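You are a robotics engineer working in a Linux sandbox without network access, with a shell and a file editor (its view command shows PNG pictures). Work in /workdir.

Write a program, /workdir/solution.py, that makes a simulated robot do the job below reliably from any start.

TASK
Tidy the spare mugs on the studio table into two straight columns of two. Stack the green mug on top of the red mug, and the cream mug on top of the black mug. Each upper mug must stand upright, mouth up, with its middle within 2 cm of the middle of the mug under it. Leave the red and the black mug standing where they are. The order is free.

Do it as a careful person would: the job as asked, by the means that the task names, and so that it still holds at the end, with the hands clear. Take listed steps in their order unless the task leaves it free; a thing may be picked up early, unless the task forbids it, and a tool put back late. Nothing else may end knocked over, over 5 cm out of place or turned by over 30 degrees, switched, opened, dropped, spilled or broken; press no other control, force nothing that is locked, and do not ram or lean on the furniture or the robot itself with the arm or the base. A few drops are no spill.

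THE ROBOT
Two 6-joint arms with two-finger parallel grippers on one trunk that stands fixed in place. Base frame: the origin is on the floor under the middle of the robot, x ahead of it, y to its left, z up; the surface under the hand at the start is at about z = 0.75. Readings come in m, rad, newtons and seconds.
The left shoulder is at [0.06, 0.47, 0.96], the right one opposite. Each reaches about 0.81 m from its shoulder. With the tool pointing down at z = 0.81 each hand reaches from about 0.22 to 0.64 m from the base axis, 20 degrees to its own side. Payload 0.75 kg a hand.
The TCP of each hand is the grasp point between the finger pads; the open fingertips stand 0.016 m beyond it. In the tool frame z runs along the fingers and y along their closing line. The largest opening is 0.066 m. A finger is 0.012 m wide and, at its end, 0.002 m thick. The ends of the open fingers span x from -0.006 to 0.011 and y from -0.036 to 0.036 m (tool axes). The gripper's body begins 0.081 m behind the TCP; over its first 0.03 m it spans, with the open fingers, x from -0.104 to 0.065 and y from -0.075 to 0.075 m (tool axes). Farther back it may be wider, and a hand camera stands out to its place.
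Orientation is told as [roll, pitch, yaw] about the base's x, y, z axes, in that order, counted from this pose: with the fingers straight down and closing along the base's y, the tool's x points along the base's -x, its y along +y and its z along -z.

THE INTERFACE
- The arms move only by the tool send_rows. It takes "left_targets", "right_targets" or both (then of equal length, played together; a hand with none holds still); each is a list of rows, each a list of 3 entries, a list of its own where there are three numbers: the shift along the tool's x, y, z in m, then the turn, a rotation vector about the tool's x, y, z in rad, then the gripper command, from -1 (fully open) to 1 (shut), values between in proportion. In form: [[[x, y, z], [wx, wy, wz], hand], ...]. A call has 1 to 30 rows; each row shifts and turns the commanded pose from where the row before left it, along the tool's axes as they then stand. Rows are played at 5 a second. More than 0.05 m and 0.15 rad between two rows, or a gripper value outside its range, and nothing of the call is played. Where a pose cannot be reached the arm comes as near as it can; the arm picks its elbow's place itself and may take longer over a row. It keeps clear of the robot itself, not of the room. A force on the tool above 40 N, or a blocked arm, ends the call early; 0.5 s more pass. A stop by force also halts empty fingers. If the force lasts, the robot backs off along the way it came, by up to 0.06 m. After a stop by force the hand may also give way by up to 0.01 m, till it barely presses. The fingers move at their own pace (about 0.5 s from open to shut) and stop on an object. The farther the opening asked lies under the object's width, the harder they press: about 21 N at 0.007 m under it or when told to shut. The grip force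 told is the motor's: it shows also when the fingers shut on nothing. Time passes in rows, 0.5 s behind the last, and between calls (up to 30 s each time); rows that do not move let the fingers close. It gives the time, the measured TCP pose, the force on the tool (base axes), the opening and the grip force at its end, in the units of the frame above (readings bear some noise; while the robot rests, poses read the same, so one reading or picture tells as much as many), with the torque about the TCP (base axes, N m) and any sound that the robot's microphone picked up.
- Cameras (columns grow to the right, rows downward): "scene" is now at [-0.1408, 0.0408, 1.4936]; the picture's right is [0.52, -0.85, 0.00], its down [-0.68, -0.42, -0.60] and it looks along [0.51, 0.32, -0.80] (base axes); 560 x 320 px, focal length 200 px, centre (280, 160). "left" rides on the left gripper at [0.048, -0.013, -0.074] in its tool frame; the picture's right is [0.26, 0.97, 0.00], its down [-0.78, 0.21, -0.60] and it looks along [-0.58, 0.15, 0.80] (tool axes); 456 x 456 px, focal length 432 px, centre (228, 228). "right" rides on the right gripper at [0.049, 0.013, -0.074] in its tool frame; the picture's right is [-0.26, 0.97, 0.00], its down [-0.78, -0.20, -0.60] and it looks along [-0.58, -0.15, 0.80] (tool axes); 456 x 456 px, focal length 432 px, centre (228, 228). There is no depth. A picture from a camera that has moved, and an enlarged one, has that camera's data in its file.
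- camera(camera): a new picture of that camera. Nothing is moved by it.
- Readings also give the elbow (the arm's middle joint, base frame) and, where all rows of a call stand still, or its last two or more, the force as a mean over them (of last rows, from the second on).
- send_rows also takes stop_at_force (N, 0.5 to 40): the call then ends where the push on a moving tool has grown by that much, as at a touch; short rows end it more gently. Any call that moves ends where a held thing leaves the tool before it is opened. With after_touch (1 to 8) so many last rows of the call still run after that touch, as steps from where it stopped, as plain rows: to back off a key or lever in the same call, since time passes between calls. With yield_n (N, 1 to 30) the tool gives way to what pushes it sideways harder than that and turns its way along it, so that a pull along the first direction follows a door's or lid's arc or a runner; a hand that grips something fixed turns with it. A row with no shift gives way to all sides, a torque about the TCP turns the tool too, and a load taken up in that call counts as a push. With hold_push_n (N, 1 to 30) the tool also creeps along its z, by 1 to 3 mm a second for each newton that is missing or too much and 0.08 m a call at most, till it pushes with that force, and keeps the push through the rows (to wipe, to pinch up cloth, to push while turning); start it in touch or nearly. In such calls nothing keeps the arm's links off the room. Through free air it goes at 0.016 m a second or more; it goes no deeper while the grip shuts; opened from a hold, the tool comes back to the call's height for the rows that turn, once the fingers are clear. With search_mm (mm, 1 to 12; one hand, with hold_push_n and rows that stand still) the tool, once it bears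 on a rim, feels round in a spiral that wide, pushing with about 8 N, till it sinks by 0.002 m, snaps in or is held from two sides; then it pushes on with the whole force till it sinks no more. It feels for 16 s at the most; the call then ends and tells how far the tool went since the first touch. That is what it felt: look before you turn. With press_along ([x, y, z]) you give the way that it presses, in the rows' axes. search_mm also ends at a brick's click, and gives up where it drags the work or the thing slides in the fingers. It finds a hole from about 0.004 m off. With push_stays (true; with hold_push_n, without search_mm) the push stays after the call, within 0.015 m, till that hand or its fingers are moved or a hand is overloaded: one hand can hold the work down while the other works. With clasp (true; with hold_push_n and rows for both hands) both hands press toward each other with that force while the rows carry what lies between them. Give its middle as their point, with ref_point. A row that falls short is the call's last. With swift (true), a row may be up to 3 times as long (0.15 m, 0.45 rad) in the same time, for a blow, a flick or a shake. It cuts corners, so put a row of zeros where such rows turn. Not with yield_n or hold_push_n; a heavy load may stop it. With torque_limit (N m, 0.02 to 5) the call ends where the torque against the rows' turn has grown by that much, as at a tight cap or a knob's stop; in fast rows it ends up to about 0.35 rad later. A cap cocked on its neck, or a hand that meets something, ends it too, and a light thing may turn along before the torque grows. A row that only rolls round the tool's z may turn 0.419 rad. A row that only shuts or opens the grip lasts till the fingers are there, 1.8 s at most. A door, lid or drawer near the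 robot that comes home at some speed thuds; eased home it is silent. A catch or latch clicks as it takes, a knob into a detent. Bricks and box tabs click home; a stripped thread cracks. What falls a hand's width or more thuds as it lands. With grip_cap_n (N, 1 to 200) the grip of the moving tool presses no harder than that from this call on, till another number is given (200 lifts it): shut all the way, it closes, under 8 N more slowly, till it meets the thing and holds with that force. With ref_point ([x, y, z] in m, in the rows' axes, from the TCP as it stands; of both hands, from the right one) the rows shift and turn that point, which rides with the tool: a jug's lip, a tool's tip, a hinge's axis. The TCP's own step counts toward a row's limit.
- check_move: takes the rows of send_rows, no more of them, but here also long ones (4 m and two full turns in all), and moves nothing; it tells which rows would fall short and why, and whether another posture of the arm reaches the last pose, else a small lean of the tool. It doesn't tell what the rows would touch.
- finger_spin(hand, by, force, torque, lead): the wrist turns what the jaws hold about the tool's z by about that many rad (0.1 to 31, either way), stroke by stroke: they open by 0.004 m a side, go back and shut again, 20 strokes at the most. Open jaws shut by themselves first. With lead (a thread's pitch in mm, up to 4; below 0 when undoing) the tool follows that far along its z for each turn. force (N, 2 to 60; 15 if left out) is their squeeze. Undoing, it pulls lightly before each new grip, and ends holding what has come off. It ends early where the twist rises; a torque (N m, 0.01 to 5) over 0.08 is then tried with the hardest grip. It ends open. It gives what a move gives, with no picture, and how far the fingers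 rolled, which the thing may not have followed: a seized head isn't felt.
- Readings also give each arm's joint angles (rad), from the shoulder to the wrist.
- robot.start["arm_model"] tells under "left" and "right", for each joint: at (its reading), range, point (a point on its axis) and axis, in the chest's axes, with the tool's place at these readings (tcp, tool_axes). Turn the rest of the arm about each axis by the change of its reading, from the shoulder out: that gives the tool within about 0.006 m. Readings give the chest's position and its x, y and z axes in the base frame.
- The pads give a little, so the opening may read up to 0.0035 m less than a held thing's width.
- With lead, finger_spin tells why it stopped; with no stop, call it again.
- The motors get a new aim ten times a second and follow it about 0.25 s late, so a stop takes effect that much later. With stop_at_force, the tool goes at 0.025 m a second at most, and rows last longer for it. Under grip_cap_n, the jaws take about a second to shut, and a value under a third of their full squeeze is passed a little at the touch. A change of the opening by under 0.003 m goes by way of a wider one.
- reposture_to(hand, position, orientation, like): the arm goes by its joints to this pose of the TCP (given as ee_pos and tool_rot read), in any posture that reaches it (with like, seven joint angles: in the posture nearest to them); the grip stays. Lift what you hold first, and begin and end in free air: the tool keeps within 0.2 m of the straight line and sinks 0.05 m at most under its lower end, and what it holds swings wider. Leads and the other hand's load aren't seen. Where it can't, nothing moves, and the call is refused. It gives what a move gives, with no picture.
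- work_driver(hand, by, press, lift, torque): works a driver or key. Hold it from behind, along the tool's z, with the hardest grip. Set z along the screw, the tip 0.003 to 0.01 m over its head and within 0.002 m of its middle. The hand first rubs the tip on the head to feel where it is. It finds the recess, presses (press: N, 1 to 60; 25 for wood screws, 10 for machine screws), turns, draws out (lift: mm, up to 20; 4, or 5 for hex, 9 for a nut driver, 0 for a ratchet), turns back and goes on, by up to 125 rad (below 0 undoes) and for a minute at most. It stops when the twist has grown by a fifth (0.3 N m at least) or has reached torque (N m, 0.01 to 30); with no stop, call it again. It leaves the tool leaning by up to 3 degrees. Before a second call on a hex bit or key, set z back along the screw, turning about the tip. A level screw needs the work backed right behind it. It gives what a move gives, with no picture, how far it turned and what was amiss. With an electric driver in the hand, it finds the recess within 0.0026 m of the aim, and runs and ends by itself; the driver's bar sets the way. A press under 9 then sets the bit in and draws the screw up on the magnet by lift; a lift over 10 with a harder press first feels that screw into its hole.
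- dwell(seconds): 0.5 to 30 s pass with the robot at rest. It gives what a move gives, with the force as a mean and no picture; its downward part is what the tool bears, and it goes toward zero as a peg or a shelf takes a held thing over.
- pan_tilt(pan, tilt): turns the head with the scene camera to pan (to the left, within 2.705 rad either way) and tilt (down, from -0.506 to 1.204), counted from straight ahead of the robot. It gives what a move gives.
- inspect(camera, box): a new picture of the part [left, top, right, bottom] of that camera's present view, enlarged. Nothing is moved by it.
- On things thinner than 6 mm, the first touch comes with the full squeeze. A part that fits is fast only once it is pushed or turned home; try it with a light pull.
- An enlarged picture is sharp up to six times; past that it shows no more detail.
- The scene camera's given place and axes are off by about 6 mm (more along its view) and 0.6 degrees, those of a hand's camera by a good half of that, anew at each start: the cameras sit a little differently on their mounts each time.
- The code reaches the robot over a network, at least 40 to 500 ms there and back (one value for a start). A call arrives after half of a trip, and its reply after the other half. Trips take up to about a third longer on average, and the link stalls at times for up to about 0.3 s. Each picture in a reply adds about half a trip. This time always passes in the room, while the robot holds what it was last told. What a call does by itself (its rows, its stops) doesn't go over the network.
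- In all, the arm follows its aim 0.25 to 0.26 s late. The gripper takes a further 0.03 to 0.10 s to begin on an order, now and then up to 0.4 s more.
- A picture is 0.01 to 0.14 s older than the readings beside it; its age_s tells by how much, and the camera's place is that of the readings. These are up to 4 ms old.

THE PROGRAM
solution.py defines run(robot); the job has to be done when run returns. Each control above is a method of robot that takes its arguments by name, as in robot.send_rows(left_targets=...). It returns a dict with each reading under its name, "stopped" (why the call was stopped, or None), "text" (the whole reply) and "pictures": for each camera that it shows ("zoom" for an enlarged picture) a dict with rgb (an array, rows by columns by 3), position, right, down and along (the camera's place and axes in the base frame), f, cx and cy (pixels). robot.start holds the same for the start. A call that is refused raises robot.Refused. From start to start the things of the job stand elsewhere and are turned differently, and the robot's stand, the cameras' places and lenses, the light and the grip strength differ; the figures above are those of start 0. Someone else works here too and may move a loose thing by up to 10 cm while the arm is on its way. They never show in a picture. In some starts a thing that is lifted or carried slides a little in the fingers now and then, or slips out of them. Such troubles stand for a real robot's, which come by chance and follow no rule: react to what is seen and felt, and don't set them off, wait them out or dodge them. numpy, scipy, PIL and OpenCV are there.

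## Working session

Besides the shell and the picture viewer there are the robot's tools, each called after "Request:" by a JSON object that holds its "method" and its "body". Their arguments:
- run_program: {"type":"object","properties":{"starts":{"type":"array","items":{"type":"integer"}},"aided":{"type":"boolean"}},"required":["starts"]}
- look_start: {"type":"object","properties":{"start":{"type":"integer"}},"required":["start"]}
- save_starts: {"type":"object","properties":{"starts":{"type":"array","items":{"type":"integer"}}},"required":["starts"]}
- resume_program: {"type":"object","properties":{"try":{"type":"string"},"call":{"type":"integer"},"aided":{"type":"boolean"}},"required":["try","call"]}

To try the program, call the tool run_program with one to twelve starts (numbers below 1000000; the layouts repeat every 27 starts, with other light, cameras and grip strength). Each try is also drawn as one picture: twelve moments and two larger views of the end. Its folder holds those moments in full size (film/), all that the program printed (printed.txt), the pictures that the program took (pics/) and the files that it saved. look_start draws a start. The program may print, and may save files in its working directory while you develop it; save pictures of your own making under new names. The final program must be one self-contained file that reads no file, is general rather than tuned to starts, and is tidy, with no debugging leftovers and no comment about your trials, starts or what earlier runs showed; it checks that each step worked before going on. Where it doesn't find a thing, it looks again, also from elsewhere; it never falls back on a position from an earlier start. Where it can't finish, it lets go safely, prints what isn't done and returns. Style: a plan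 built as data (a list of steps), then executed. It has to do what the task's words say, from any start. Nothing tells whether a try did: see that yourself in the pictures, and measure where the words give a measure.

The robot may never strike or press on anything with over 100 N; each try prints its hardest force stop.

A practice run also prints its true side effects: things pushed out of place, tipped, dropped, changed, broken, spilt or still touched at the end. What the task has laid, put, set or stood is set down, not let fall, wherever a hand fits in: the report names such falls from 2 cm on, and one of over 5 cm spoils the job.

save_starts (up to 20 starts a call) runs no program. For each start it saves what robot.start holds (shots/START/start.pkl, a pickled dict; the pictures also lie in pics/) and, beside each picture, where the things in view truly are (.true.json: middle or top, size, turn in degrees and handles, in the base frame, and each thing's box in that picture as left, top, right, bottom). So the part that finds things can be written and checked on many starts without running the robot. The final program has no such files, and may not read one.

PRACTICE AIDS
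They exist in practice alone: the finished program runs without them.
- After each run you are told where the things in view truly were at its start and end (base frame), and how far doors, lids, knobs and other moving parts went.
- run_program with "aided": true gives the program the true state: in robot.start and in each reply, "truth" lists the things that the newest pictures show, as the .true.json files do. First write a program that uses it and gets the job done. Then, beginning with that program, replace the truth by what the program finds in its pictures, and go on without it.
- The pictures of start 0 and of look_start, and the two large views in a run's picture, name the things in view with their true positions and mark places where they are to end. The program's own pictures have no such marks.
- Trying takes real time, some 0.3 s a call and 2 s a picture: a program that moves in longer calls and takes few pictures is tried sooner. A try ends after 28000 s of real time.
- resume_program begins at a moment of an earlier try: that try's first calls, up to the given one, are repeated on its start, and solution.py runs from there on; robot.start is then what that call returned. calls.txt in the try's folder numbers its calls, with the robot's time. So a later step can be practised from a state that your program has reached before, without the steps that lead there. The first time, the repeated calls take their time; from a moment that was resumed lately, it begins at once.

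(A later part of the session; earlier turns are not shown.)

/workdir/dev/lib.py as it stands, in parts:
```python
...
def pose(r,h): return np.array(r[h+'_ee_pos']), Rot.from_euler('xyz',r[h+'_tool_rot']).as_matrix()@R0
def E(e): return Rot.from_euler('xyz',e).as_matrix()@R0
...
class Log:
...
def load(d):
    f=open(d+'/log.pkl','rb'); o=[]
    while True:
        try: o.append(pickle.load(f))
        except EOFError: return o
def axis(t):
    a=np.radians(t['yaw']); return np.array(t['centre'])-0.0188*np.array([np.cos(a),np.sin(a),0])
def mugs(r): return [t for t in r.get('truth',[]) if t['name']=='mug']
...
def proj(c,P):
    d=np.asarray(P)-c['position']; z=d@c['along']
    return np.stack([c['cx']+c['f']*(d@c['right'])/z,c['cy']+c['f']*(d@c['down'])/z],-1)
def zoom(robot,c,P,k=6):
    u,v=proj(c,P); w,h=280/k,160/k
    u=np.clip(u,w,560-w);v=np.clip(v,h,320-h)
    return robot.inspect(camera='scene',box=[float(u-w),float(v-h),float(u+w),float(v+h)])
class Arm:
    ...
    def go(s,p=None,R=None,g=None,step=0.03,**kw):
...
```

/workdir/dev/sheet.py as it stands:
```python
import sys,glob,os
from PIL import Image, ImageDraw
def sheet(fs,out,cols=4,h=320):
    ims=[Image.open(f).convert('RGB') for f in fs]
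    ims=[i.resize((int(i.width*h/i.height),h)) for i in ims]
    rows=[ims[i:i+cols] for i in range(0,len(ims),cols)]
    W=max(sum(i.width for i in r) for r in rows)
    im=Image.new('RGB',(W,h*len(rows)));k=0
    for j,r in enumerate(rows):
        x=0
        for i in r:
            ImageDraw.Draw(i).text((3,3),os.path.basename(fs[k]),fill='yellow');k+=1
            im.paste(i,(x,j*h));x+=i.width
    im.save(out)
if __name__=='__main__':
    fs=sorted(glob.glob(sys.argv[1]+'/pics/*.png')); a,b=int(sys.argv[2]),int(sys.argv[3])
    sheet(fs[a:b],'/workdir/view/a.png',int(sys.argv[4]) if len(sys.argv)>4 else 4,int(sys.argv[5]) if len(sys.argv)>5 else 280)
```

View /workdir/view/a.png

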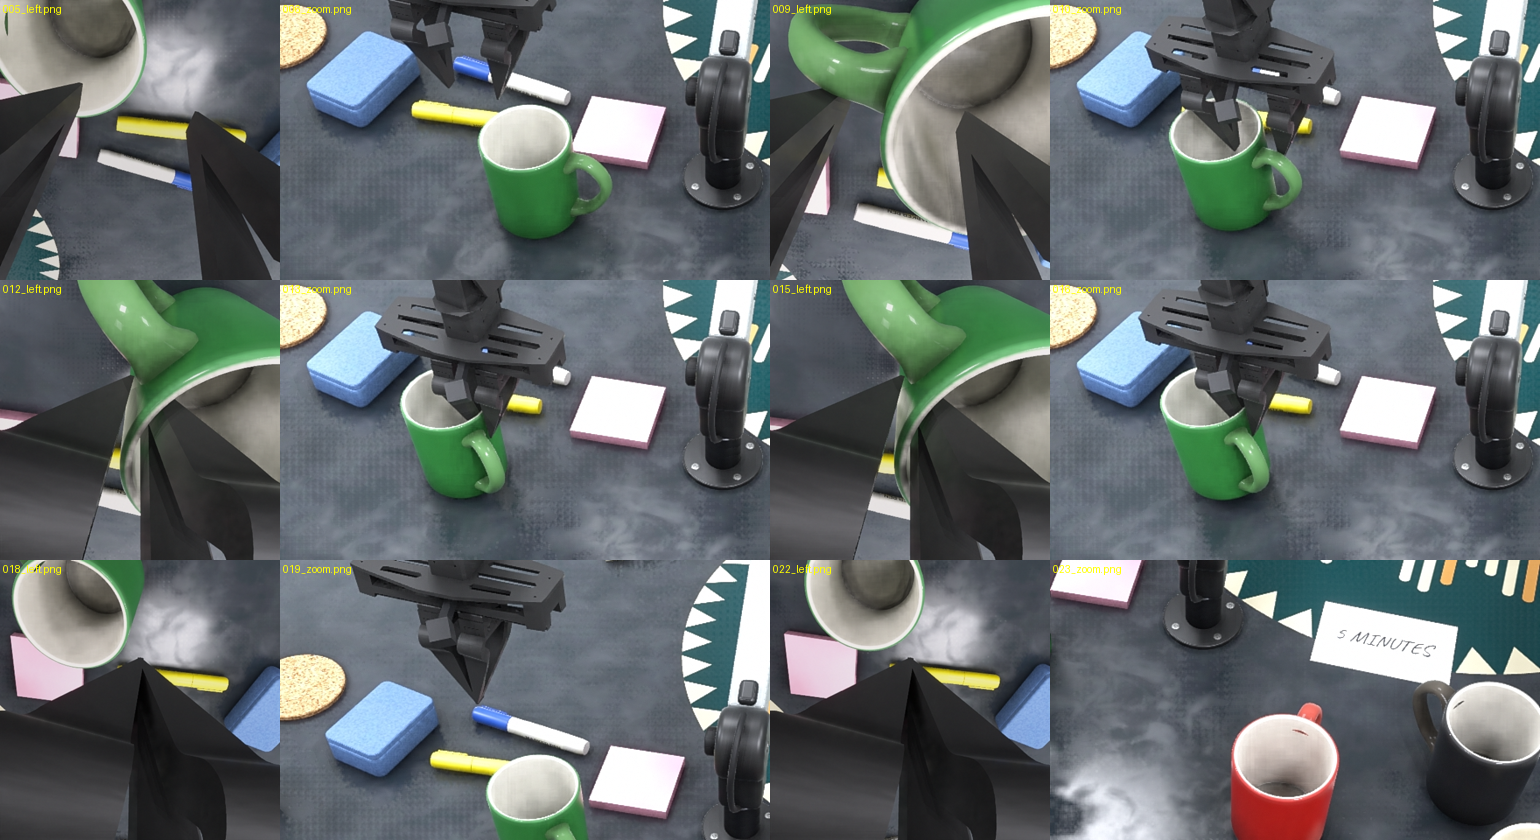

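```bash
cd /workdir; cat > solution.py <<'EOF'
import sys; sys.path.insert(0,'/workdir/dev')
from lib import *
def run(robot):
    robot=Log(robot); s=robot.start
    robot.pan_tilt(pan=0.3,tilt=0.9)
    r=robot.camera(camera='scene'); sc=r['pictures']['scene']
    ms=sorted(mugs(r),key=lambda t:-t['centre'][1])
    G=axis(ms[0]); B=axis(ms[1])
    a=Arm(robot,'left'); b=Arm(robot,'right')
    b.go([0.3,-0.25,1.05])
    def T(r):
        t=[t for t in mugs(r)][0]; print('   T',axis(t),t['yaw'],t['tilt'],t['foot_top_z'],t['centre']); return t
    def green(r):
        o=[t for t in mugs(r) if min(np.linalg.norm(axis(t)-axis(m)) for m in ms[1:])>0.03]
        t=o[0] if o else None
        if t: print('   T',axis(t),t['yaw'],t['tilt'],t['foot_top_z'],t['centre'])
        return t
    def look(P):
        robot.camera(camera='left'); r=zoom(robot,sc,P); return green(r)
    for k in range(4):
        r=a.go([G[0],G[1]+0.037,0.90],E([0,0,0]),g=-0.3); t=look(G+[0,0,0.05])
        if np.linalg.norm(axis(t)-G)>0.005: G=axis(t); continue
        r=a.go([G[0],G[1]+0.037,0.82],step=0.01); t=look(G+[0,0,0.05])
        if np.linalg.norm(axis(t)-G)>0.005: G=axis(t); a.go(a.p+[0,0,0.08]); continue
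        a.go(g=1); look(G+[0,0,0.05])
        r=a.go(a.p+[0,0,0.14],step=0.01);t=look(G+[0,0,0.15])
        if r['stopped'] or r['left_gripper_width']<0.002:
            a.p,a.R=pose(r,'left'); G=axis(t); a.go([G[0],G[1]+0.037,0.95],g=-0.3);continue
        break
    r=a.go([B[0],B[1]+0.037,a.p[2]],step=0.02);t=look(B+[0,0,0.12])
    if r['stopped']: return
    d=B-axis(t);d[2]=0.86-t['foot_top_z'][0]
    a.go(a.p+d,step=0.005);t=look(B+[0,0,0.12]); print('B',B)
    for i in range(8):
        r=a.go(a.p+[0,0,-0.005],step=0.0025); green(r)
    look(B+[0,0,0.12])
    a.go(g=0);look(B+[0,0,0.12])
    a.go(a.p+[0,0,0.1],step=0.01);look(B+[0,0,0.12])
    print('\n'*300)
EOF
```

```text
(no output)
```

Request:
{"method": "run_program", "body": {"starts": [0,3], "aided": true}}

```text
start 0: the program ran to its end; ended at 33 s after 37 calls; force stops 0; side effects: none; picture: runs/006_start0/film.png
truly, at the start (base frame, m): mug middle [0.418, 0.353, 0.797], turned -90.0 degrees; mug middle [0.331, 0.093, 0.797], turned -6.0 degrees; mug middle [0.273, -0.116, 0.797], turned -90.0 degrees; mug middle [0.404, -0.036, 0.797], turned 57.0 degrees; guest boom swivel middle [0.504, 0.221, 0.847], turned to -0.0 degrees (shut 0.0, open 40.0); host boom swivel middle [0.514, -0.137, 0.847], turned to -0.0 degrees (shut 0.0, open 40.0); sticky notes middle [0.53, 0.335, 0.755], turned -84.0 degrees; highlighter middle [0.502, 0.469, 0.758], turned 8.0 degrees; index card middle [0.53, 0.05, 0.75], its own corners [[0.489, 0.111, 0.75], [0.495, -0.016, 0.75], [0.571, -0.012, 0.75], [0.565, 0.115, 0.75]], 100% lying open; guest boom arm middle [0.76, 0.266, 0.948], turned to -0.0 degrees (shut 0.0, open 45.0); marker pen middle [0.56, 0.46, 0.758], turned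 -5.0 degrees; highlighter cap middle [0.496, 0.516, 0.759], turned 8.0 degrees; binder clip middle [0.51, -0.24, 0.758], turned -70.0 degrees
truly, at the end (base frame, m): mug middle [0.312, 0.075, 0.888], turned -100.0 degrees; mug middle [0.331, 0.092, 0.797], turned -6.0 degrees; mug middle [0.273, -0.116, 0.797], turned -90.0 degrees; mug middle [0.404, -0.036, 0.797], turned 57.0 degrees; guest boom swivel middle [0.504, 0.221, 0.847], turned to -0.0 degrees (shut 0.0, open 40.0); host boom swivel middle [0.514, -0.137, 0.847], turned to -0.0 degrees (shut 0.0, open 40.0); index card middle [0.53, 0.05, 0.75], its own corners [[0.489, 0.111, 0.75], [0.495, -0.016, 0.75], [0.571, -0.012, 0.75], [0.565, 0.115, 0.75]], 100% lying open; binder clip middle [0.51, -0.24, 0.758], turned -70.0 degrees; sticky notes middle [0.53, 0.335, 0.755], turned -84.0 degrees; memory card middle [0.496, -0.402, 0.751], turned -98.0 degrees; memory card middle [0.491, -0.447, 0.751], turned -78.0 degrees; pen middle [0.58, -0.31, 0.755], turned -86.0 degrees; guest fader middle [0.34, -0.585, 0.788], slid to 0.06 (shut 0.0, open 0.06); guest mute button middle [0.372, -0.585, 0.783], slid to -0.0 (shut 0.0, open 0.002); guest gain knob middle [0.413, -0.585, 0.789], turned to 135.0 degrees (shut 0.0, open 270.0); highlighter middle [0.502, 0.469, 0.758], turned 8.0 degrees
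truly, parts that move: guest boom swivel turns from 0 (shut) to 40 (open) degrees: -0 at the start, -0 to -0 on the way, -0 at the end; host boom swivel turns from 0 (shut) to 40 (open) degrees: -0 at the start, -0 to -0 on the way, -0 at the end; guest boom arm turns from 0 (shut) to 45 (open) degrees: -0 at the start, -0 to -0 on the way, -0 at the end; dial turns from 0 (shut) to 355 (open) degrees: 0 at the start, 0 to 0 on the way, 0 at the end; guest fader slides from 0 (shut) to 60 (open) mm: 60 at the start, 60 to 60 on the way, 60 at the end; guest mute button slides from 0 (shut) to 2 (open) mm: -0 at the start, -0 to -0 on the way, -0 at the end; guest gain knob turns from 0 (shut) to 270 (open) degrees: 135 at the start, 135 to 135 on the way, 135 at the end
go [0.3147 0.1224 0.949 ] -> [0.3147, 0.1262, 0.9488] [0.012, 0.0, 0.0] F [-8.5, 12.7, -3.6] w 0.0042 21.6 None 18.5
   T [0.3109 0.0956 0.913 ] -99.0 5 [0.861, 0.965] [0.308, 0.077, 0.913]
B [0.3123 0.095  0.797 ]
go [0.3147 0.1224 0.944 ] -> [0.3157, 0.1233, 0.9466] [0.005, -0.007, 0.0] F [-2.2, 4.2, 0.4] w 0.0042 21.4 None 19.8
   T [0.3129 0.0926 0.911 ] -99.0 4 [0.859, 0.963] [0.31, 0.074, 0.911]
go [0.3147 0.1224 0.939 ] -> [0.3163, 0.1223, 0.9429] [0.002, -0.009, 0.0] F [0.0, -0.3, 3.9] w 0.0042 20.5 None 21.0
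   T [0.3129 0.0916 0.908 ] -99.0 4 [0.856, 0.959] [0.31, 0.073, 0.908]
go [0.3147 0.1224 0.934 ] -> [0.3163, 0.1224, 0.937] [0.002, -0.009, 0.0] F [0.8, -0.7, 3.1] w 0.0042 21.1 None 22.1
   T [0.3129 0.0916 0.902 ] -99.0 4 [0.85, 0.953] [0.31, 0.073, 0.902]
go [0.3147 0.1224 0.929 ] -> [0.3169, 0.1214, 0.9316] [0.002, -0.009, 0.0] F [1.6, -0.8, 3.4] w 0.0042 20.7 None 23.3
   T [0.3139 0.0916 0.896 ] -99.0 4 [0.845, 0.947] [0.311, 0.073, 0.896]
go [0.3147 0.1224 0.924 ] -> [0.317, 0.1214, 0.9273] [0.0, -0.01, -0.002] F [0.4, -0.7, 4.3] w 0.0042 20.9 None 24.4
   T [0.3143 0.0915 0.892 ] -100.0 4 [0.841, 0.943] [0.311, 0.073, 0.892]
go [0.3147 0.1224 0.919 ] -> [0.3173, 0.1218, 0.9245] [0.0, -0.012, -0.002] F [0.1, 0.2, 7.5] w 0.0043 20.8 None 25.6
   T [0.3143 0.0915 0.889 ] -100.0 3 [0.838, 0.94] [0.311, 0.073, 0.889]
go [0.3147 0.1224 0.914 ] -> [0.32, 0.1219, 0.9239] [-0.004, -0.021, 0.0] F [5.4, -2.8, 18.1] w 0.0043 21.1 None 26.8
   T [0.3163 0.0915 0.889 ] -100.0 4 [0.839, 0.94] [0.313, 0.073, 0.889]
go [0.3147 0.1224 0.909 ] -> [0.321, 0.122, 0.9227] [-0.012, -0.028, 0.002] F [4.1, -1.8, 19.4] w 0.0046 20.8 None 27.9
   T [0.3173 0.0915 0.89  ] -100.0 4 [0.839, 0.94] [0.314, 0.073, 0.89]
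   T [0.3173 0.0915 0.89  ] -100.0 4 [0.839, 0.94] [0.314, 0.073, 0.89]
go [0.3147 0.1224 0.909 ] -> [0.3209, 0.1225, 0.9229] [-0.009, -0.028, 0.002] F [-1.9, 2.3, -1.0] w 0.0333 0.0 None 30.0
   T [0.3153 0.0935 0.888 ] -100.0 5 [0.835, 0.941] [0.312, 0.075, 0.888]
go [0.3147 0.1224 1.009 ] -> [0.3156, 0.1233, 0.9928] [0.031, 0.009, 0.002] F [2.5, -0.8, -8.2] w 0.0333 0.0 None 32.7
   T [0.3153 0.0935 0.888 ] -100.0 5 [0.835, 0.941] [0.312, 0.075, 0.888]

start 3: the program ran to its end; ended at 44 s after 37 calls; force stops 0; side effects: none; picture: runs/006_start3/film.png
truly, at the start (base frame, m): mug middle [0.389, 0.298, 0.797], turned -90.0 degrees; mug middle [0.284, 0.144, 0.797], turned 153.0 degrees; mug middle [0.294, -0.179, 0.797], turned -90.0 degrees; mug middle [0.295, 0.002, 0.797], turned 82.0 degrees; guest boom swivel middle [0.504, 0.221, 0.847], turned to -0.0 degrees (shut 0.0, open 40.0); host boom swivel middle [0.514, -0.137, 0.847], turned to -0.0 degrees (shut 0.0, open 40.0); sticky notes middle [0.53, 0.335, 0.755], turned -84.0 degrees; index card middle [0.53, 0.05, 0.75], its own corners [[0.489, 0.111, 0.75], [0.495, -0.016, 0.75], [0.571, -0.012, 0.75], [0.565, 0.115, 0.75]], 100% lying open; highlighter middle [0.502, 0.469, 0.758], turned 8.0 degrees; marker pen middle [0.56, 0.46, 0.758], turned -5.0 degrees; guest boom arm middle [0.76, 0.266, 0.948], turned to -0.0 degrees (shut 0.0, open 45.0); binder clip middle [0.51, -0.24, 0.758], turned -70.0 degrees; highlighter cap middle [0.496, 0.516, 0.759], turned 8.0 degrees
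truly, at the end (base frame, m): mug middle [0.3, 0.115, 0.889], turned -94.0 degrees; mug middle [0.286, 0.141, 0.797], turned 153.0 degrees; mug middle [0.294, -0.179, 0.797], turned -90.0 degrees; mug middle [0.295, 0.002, 0.797], turned 82.0 degrees; guest boom swivel middle [0.504, 0.221, 0.847], turned to -0.0 degrees (shut 0.0, open 40.0); host boom swivel middle [0.514, -0.137, 0.847], turned to -0.0 degrees (shut 0.0, open 40.0); binder clip middle [0.51, -0.24, 0.758], turned -70.0 degrees; index card middle [0.53, 0.05, 0.75], its own corners [[0.489, 0.111, 0.75], [0.495, -0.016, 0.75], [0.571, -0.012, 0.75], [0.565, 0.115, 0.75]], 100% lying open; sticky notes middle [0.53, 0.335, 0.755], turned -84.0 degrees; memory card middle [0.496, -0.402, 0.751], turned -98.0 degrees; memory card middle [0.491, -0.447, 0.751], turned -78.0 degrees; pen middle [0.58, -0.31, 0.755], turned -86.0 degrees; guest fader middle [0.34, -0.585, 0.788], slid to 0.06 (shut 0.0, open 0.06); highlighter middle [0.502, 0.469, 0.758], turned 8.0 degrees; guest mute button middle [0.372, -0.585, 0.783], slid to -0.0 (shut 0.0, open 0.002); guest gain knob middle [0.413, -0.585, 0.789], turned to 135.0 degrees (shut 0.0, open 270.0)
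truly, parts that move: guest boom swivel turns from 0 (shut) to 40 (open) degrees: -0 at the start, -0 to -0 on the way, -0 at the end; host boom swivel turns from 0 (shut) to 40 (open) degrees: -0 at the start, -0 to -0 on the way, -0 at the end; guest boom arm turns from 0 (shut) to 45 (open) degrees: -0 at the start, -0 to -0 on the way, -0 at the end; guest fader slides from 0 (shut) to 60 (open) mm: 60 at the start, 60 to 60 on the way, 60 at the end; dial turns from 0 (shut) to 355 (open) degrees: 0 at the start, 0 to 0 on the way, 0 at the end; guest mute button slides from 0 (shut) to 2 (open) mm: -0 at the start, -0 to -0 on the way, -0 at the end; guest gain knob turns from 0 (shut) to 270 (open) degrees: 135 at the start, 135 to 135 on the way, 135 at the end
92 0.958 ] -> [0.3023, 0.1718, 0.9574] [0.002, -0.002, -0.003] F [-8.8, 11.6, -6.4] w 0.0049 33.0 None 23.3
   T [0.3003 0.1358 0.911 ] -94.0 3 [0.86, 0.962] [0.299, 0.117, 0.911]
B [0.3008 0.1355 0.797 ]
go [0.3022 0.1692 0.953 ] -> [0.3032, 0.1697, 0.956] [-0.001, -0.005, -0.002] F [1.3, -0.8, 3.2] w 0.0049 32.9 None 25.8
   T [0.3013 0.1338 0.91  ] -94.0 3 [0.859, 0.961] [0.3, 0.115, 0.91]
go [0.3022 0.1692 0.948 ] -> [0.3032, 0.1695, 0.9509] [-0.003, -0.005, -0.004] F [1.1, -0.3, 3.5] w 0.0049 33.4 None 27.3
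   T [0.3013 0.1338 0.905 ] -94.0 3 [0.854, 0.956] [0.3, 0.115, 0.905]
go [0.3022 0.1692 0.943 ] -> [0.3033, 0.1692, 0.9454] [-0.003, -0.005, -0.004] F [1.4, -0.5, 3.5] w 0.0049 32.8 None 28.7
   T [0.3013 0.1328 0.899 ] -94.0 3 [0.848, 0.95] [0.3, 0.114, 0.899]
go [0.3022 0.1692 0.938 ] -> [0.3033, 0.169, 0.9408] [-0.003, -0.005, -0.004] F [1.4, -0.2, 3.6] w 0.0049 33.6 None 30.2
   T [0.3013 0.1328 0.895 ] -94.0 3 [0.844, 0.946] [0.3, 0.114, 0.895]
go [0.3022 0.1692 0.933 ] -> [0.3033, 0.1693, 0.9356] [-0.003, -0.005, -0.004] F [-0.7, 1.3, 5.1] w 0.0049 32.8 None 31.7
   T [0.3003 0.1328 0.89  ] -94.0 3 [0.839, 0.941] [0.299, 0.114, 0.89]
go [0.3022 0.1692 0.928 ] -> [0.3042, 0.1693, 0.9348] [-0.003, -0.011, -0.003] F [4.0, -2.6, 16.2] w 0.0049 33.3 None 33.1
   T [0.3013 0.1328 0.889 ] -94.0 3 [0.838, 0.94] [0.3, 0.114, 0.889]
go [0.3022 0.1692 0.923 ] -> [0.3054, 0.169, 0.9341] [-0.012, -0.019, -0.004] F [2.7, -1.4, 21.7] w 0.0049 32.8 None 34.6
   T [0.3023 0.1318 0.889 ] -94.0 3 [0.839, 0.939] [0.301, 0.113, 0.889]
go [0.3022 0.1692 0.918 ] -> [0.306, 0.1688, 0.9339] [-0.019, -0.026, -0.003] F [1.8, -0.4, 27.6] w 0.0049 32.7 None 36.0
   T [0.3033 0.1318 0.889 ] -94.0 2 [0.84, 0.939] [0.302, 0.113, 0.889]
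   T [0.3033 0.1318 0.889 ] -94.0 2 [0.84, 0.939] [0.302, 0.113, 0.889]
go [0.3022 0.1692 0.918 ] -> [0.3046, 0.1693, 0.9221] [-0.007, -0.014, -0.003] F [0.8, 1.5, 5.2] w 0.033 0.1 None 38.3
   T [0.3013 0.1338 0.889 ] -94.0 3 [0.839, 0.938] [0.3, 0.115, 0.889]
go [0.3022 0.1692 1.018 ] -> [0.3034, 0.17, 1.0059] [0.019, 0.009, -0.004] F [0.6, -1.2, -9.0] w 0.033 0.1 None 42.4
   T [0.3013 0.1338 0.889 ] -94.0 3 [0.839, 0.938] [0.3, 0.115, 0.889]
```

```bash
cd /workdir; head -22 runs/006_start0/printed.txt | cut -c1-200;  head -22 runs/006_start3/printed.txt | cut -c1-200; ls runs/006_start0/pics/*.png | wc -l; python3 dev/sheet.py runs/006_start0 -16 100
```

```text
go [ 0.3  -0.25  1.05] -> [0.3017, -0.2486, 1.0477] [-0.012, 0.017, 0.002] F [11.3, 10.1, 6.0] w 0.0661 0.1 None 3.6
go [0.418  0.4088 0.9   ] -> [0.4207, 0.4067, 0.907] [-0.007, -0.011, 0.0] F [1.1, -0.7, 6.2] w 0.043 0.0 None 5.8
   T [0.418  0.3718 0.797 ] -90.0 0 [0.75, 0.845] [0.418, 0.353, 0.797]
go [0.418  0.4088 0.82  ] -> [0.4204, 0.4075, 0.8254] [-0.008, -0.012, 0.002] F [2.6, 0.1, 6.4] w 0.043 0.0 None 8.3
   T [0.418  0.3718 0.797 ] -90.0 0 [0.75, 0.845] [0.418, 0.353, 0.797]
go [0.418  0.4088 0.82  ] -> [0.4199, 0.4072, 0.8242] [-0.01, -0.009, 0.002] F [2.2, 0.0, 8.0] w 0.0051 21.0 None 9.6
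   T [0.416  0.3728 0.797 ] -93.0 0 [0.75, 0.845] [0.415, 0.354, 0.797]
go [0.418  0.4088 0.96  ] -> [0.4163, 0.4087, 0.9447] [0.0, 0.033, -0.002] F [2.1, -0.4, -11.9] w 0.0051 20.8 None 13.4
   T [0.412  0.3738 0.917 ] -93.0 3 [0.867, 0.967] [0.411, 0.355, 0.917]
go [0.3123 0.132  0.96  ] -> [0.3126, 0.1356, 0.9584] [0.007, -0.005, 0.0] F [-8.9, 12.0, -6.3] w 0.0042 21.3 None 17.1
   T [0.3099 0.1046 0.923 ] -99.0 4 [0.871, 0.975] [0.307, 0.086, 0.923]
go [0.3147 0.1224 0.949 ] -> [0.3147, 0.1262, 0.9488] [0.012, 0.0, 0.0] F [-8.5, 12.7, -3.6] w 0.0042 21.6 None 18.5
   T [0.3109 0.0956 0.913 ] -99.0 5 [0.861, 0.965] [0.308, 0.077, 0.913]
B [0.3123 0.095  0.797 ]
go [0.3147 0.1224 0.944 ] -> [0.3157, 0.1233, 0.9466] [0.005, -0.007, 0.0] F [-2.2, 4.2, 0.4] w 0.0042 21.4 None 19.8
   T [0.3129 0.0926 0.911 ] -99.0 4 [0.859, 0.963] [0.31, 0.074, 0.911]
go [0.3147 0.1224 0.939 ] -> [0.3163, 0.1223, 0.9429] [0.002, -0.009, 0.0] F [0.0, -0.3, 3.9] w 0.0042 20.5 None 21.0
   T [0.3129 0.0916 0.908 ] -99.0 4 [0.856, 0.959] [0.31, 0.073, 0.908]
go [0.3147 0.1224 0.934 ] -> [0.3163, 0.1224, 0.937] [0.002, -0.009, 0.0] F [0.8, -0.7, 3.1] w 0.0042 21.1 None 22.1
   T [0.3129 0.0916 0.902 ] -99.0 4 [0.85, 0.953] [0.31, 0.073, 0.902]
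go [0.3147 0.1224 0.929 ] -> [0.3169, 0.1214, 0.9316] [0.002, -0.009, 0.0] F [1.6, -0.8, 3.4] w 0.0042 20.7 None 23.3
   T [0.3139 0.0916 0.896 ] -99.0 4 [0.845, 0.947] [0.311, 0.073, 0.896]
go [ 0.3  -0.25  1.05] -> [0.3001, -0.2479, 1.0484] [-0.014, 0.016, 0.002] F [11.6, 10.9, 5.9] w 0.066 0.1 None 4.2
go [0.389  0.3538 0.9   ] -> [0.3886, 0.3509, 0.9065] [-0.007, -0.009, 0.0] F [1.1, -0.5, 6.2] w 0.0431 0.1 None 6.5
   T [0.389  0.3168 0.797 ] -90.0 0 [0.75, 0.845] [0.389, 0.298, 0.797]
go [0.389  0.3538 0.82  ] -> [0.3917, 0.3509, 0.8254] [-0.009, -0.009, 0.0] F [2.3, -1.6, 5.7] w 0.0431 0.0 None 10.2
   T [0.389  0.3168 0.797 ] -90.0 0 [0.75, 0.845] [0.389, 0.298, 0.797]
go [0.389  0.3538 0.82  ] -> [0.3915, 0.351, 0.8248] [-0.016, -0.007, 0.007] F [0.9, -0.4, 5.9] w 0.005 33.5 None 12.4
   T [0.3887 0.3148 0.798 ] -92.0 0 [0.75, 0.845] [0.388, 0.296, 0.798]
go [0.389  0.3538 0.96  ] -> [0.387, 0.3531, 0.947] [0.002, 0.031, -0.004] F [0.0, -1.4, -13.1] w 0.0049 33.0 None 17.2
   T [0.3833 0.3198 0.901 ] -94.0 3 [0.85, 0.951] [0.382, 0.301, 0.901]
go [0.3008 0.1725 0.96  ] -> [0.3007, 0.1752, 0.9592] [-0.002, -0.002, -0.004] F [-8.7, 12.2, -6.7] w 0.0049 33.1 None 21.3
   T [0.2993 0.1388 0.913 ] -94.0 3 [0.862, 0.964] [0.298, 0.12, 0.913]
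go [0.3022 0.1692 0.958 ] -> [0.3023, 0.1718, 0.9574] [0.002, -0.002, -0.003] F [-8.8, 11.6, -6.4] w 0.0049 33.0 None 23.3
   T [0.3003 0.1358 0.911 ] -94.0 3 [0.86, 0.962] [0.299, 0.117, 0.911]
B [0.3008 0.1355 0.797 ]
go [0.3022 0.1692 0.953 ] -> [0.3032, 0.1697, 0.956] [-0.001, -0.005, -0.002] F [1.3, -0.8, 3.2] w 0.0049 32.9 None 25.8
   T [0.3013 0.1338 0.91  ] -94.0 3 [0.859, 0.961] [0.3, 0.115, 0.91]
go [0.3022 0.1692 0.948 ] -> [0.3032, 0.1695, 0.9509] [-0.003, -0.005, -0.004] F [1.1, -0.3, 3.5] w 0.0049 33.4 None 27.3
   T [0.3013 0.1338 0.905 ] -94.0 3 [0.854, 0.956] [0.3, 0.115, 0.905]
go [0.3022 0.1692 0.943 ] -> [0.3033, 0.1692, 0.9454] [-0.003, -0.005, -0.004] F [1.4, -0.5, 3.5] w 0.0049 32.8 None 28.7
   T [0.3013 0.1328 0.899 ] -94.0 3 [0.848, 0.95] [0.3, 0.114, 0.899]
go [0.3022 0.1692 0.938 ] -> [0.3033, 0.169, 0.9408] [-0.003, -0.005, -0.004] F [1.4, -0.2, 3.6] w 0.0049 33.6 None 30.2
   T [0.3013 0.1328 0.895 ] -94.0 3 [0.844, 0.946] [0.3, 0.114, 0.895]
22
```

View /workdir/view/a.png

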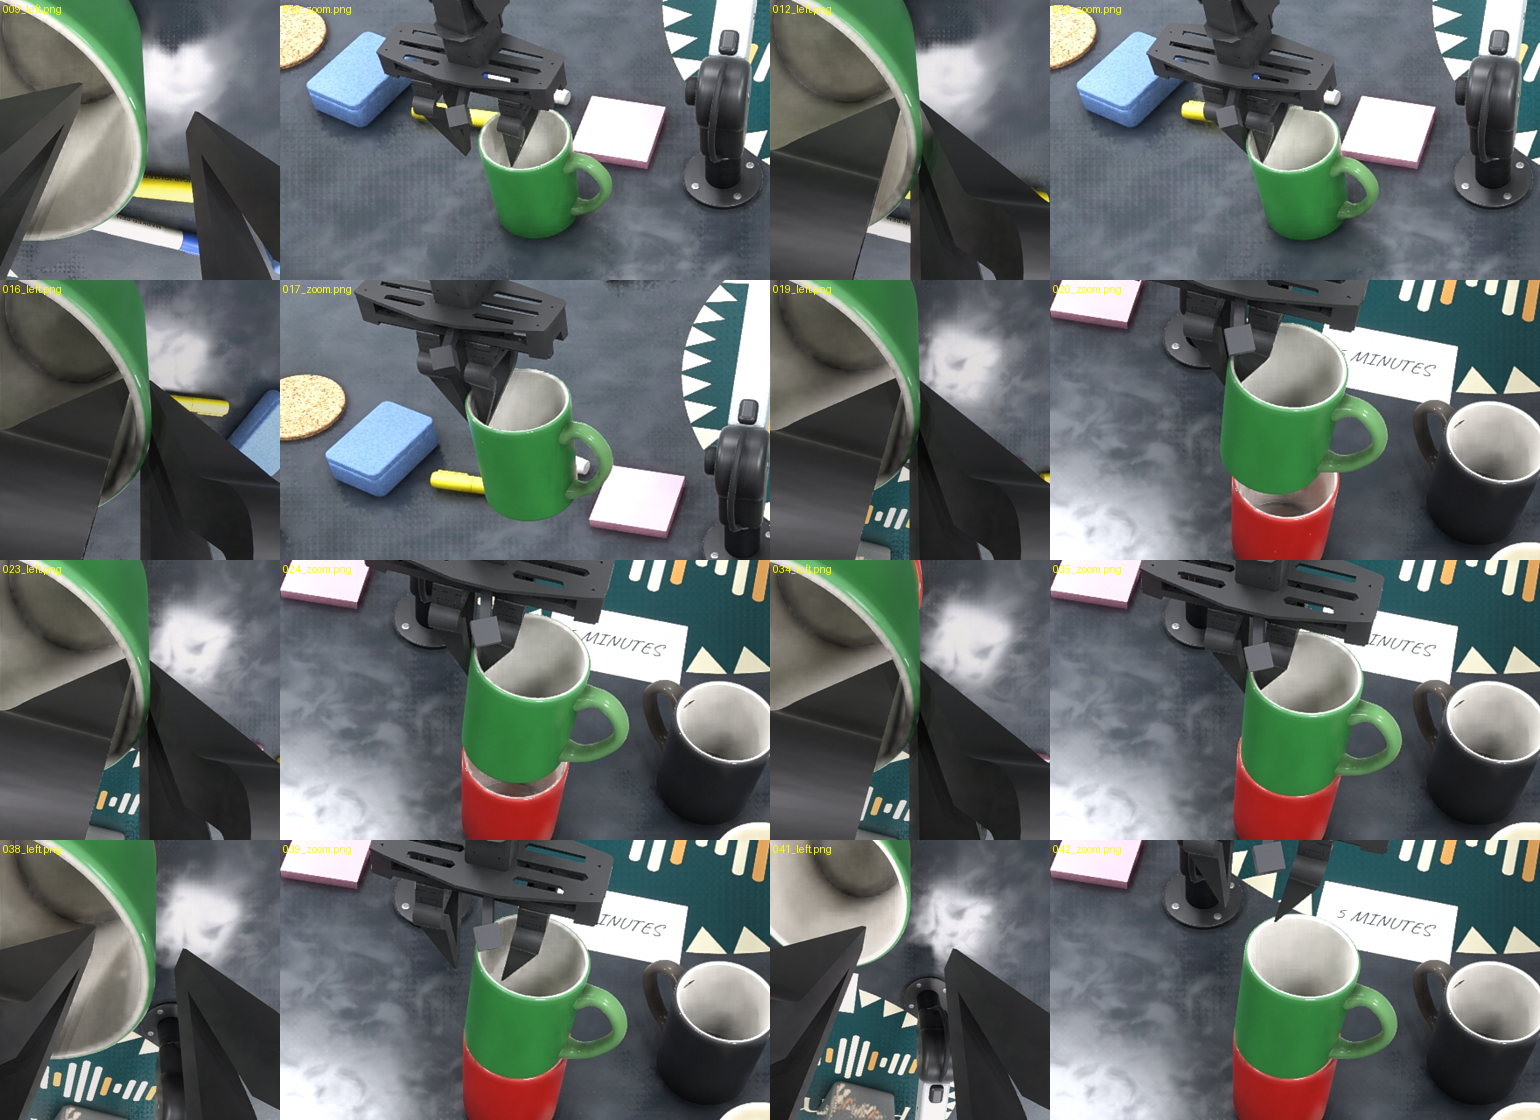

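```bash
cd /workdir; cat > dev/geo.py <<'EOF'
import sys; sys.path.insert(0,'/workdir/dev')
from lib import *
import cv2
from PIL import Image
L=load('runs/006_start0')
pics=[(i,k,c,p) for i,(k,kw,r) in enumerate(L) for c,p in r.get('pictures',{}).items()]
sc=[p for i,k,c,p in pics if c=='scene'][-1]
print(sc['position'],sc['along'])
def ray(c,u,v): return c['along']+c['right']*(u-c['cx'])/c['f']+c['down']*(v-c['cy'])/c['f']
def hit(c,u,v,z): d=ray(c,u,v); return c['position']+d*(z-c['position'][2])/d[2]
im=cv2.resize(sc['rgb'],None,fx=2.5,fy=2.5,interpolation=cv2.INTER_CUBIC)
for z,col in[(0.83,(255,255,0))]:
  for x in [0.1,0.15,0.2]:
    q=proj(sc,np.array([[x,-.3,z],[x,.3,z]]))*2.5; cv2.line(im,tuple(q[0].astype(int)),tuple(q[1].astype(int)),col,1)
Image.fromarray(im).save('view/a.png')
z=[p for i,k,c,p in pics if c=='zoom'][3]
im=cv2.resize(z['rgb'],None,fx=2.5,fy=2.5,interpolation=cv2.INTER_CUBIC)
for h in [0.75,0.80,0.86,0.89]:
    a=np.linspace(0,6.283,40); q=proj(z,np.c_[0.505+0.025*np.cos(a),0.22+0.025*np.sin(a),a*0+h])*2.5
    cv2.polylines(im,[q.astype(np.int32)],True,(255,255,0),1)
Image.fromarray(im).save('view/b.png')
EOF
python3 dev/geo.py
```

```text
[-0.1313  0.0234  1.4955] [ 0.5938  0.1836 -0.7834]
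```

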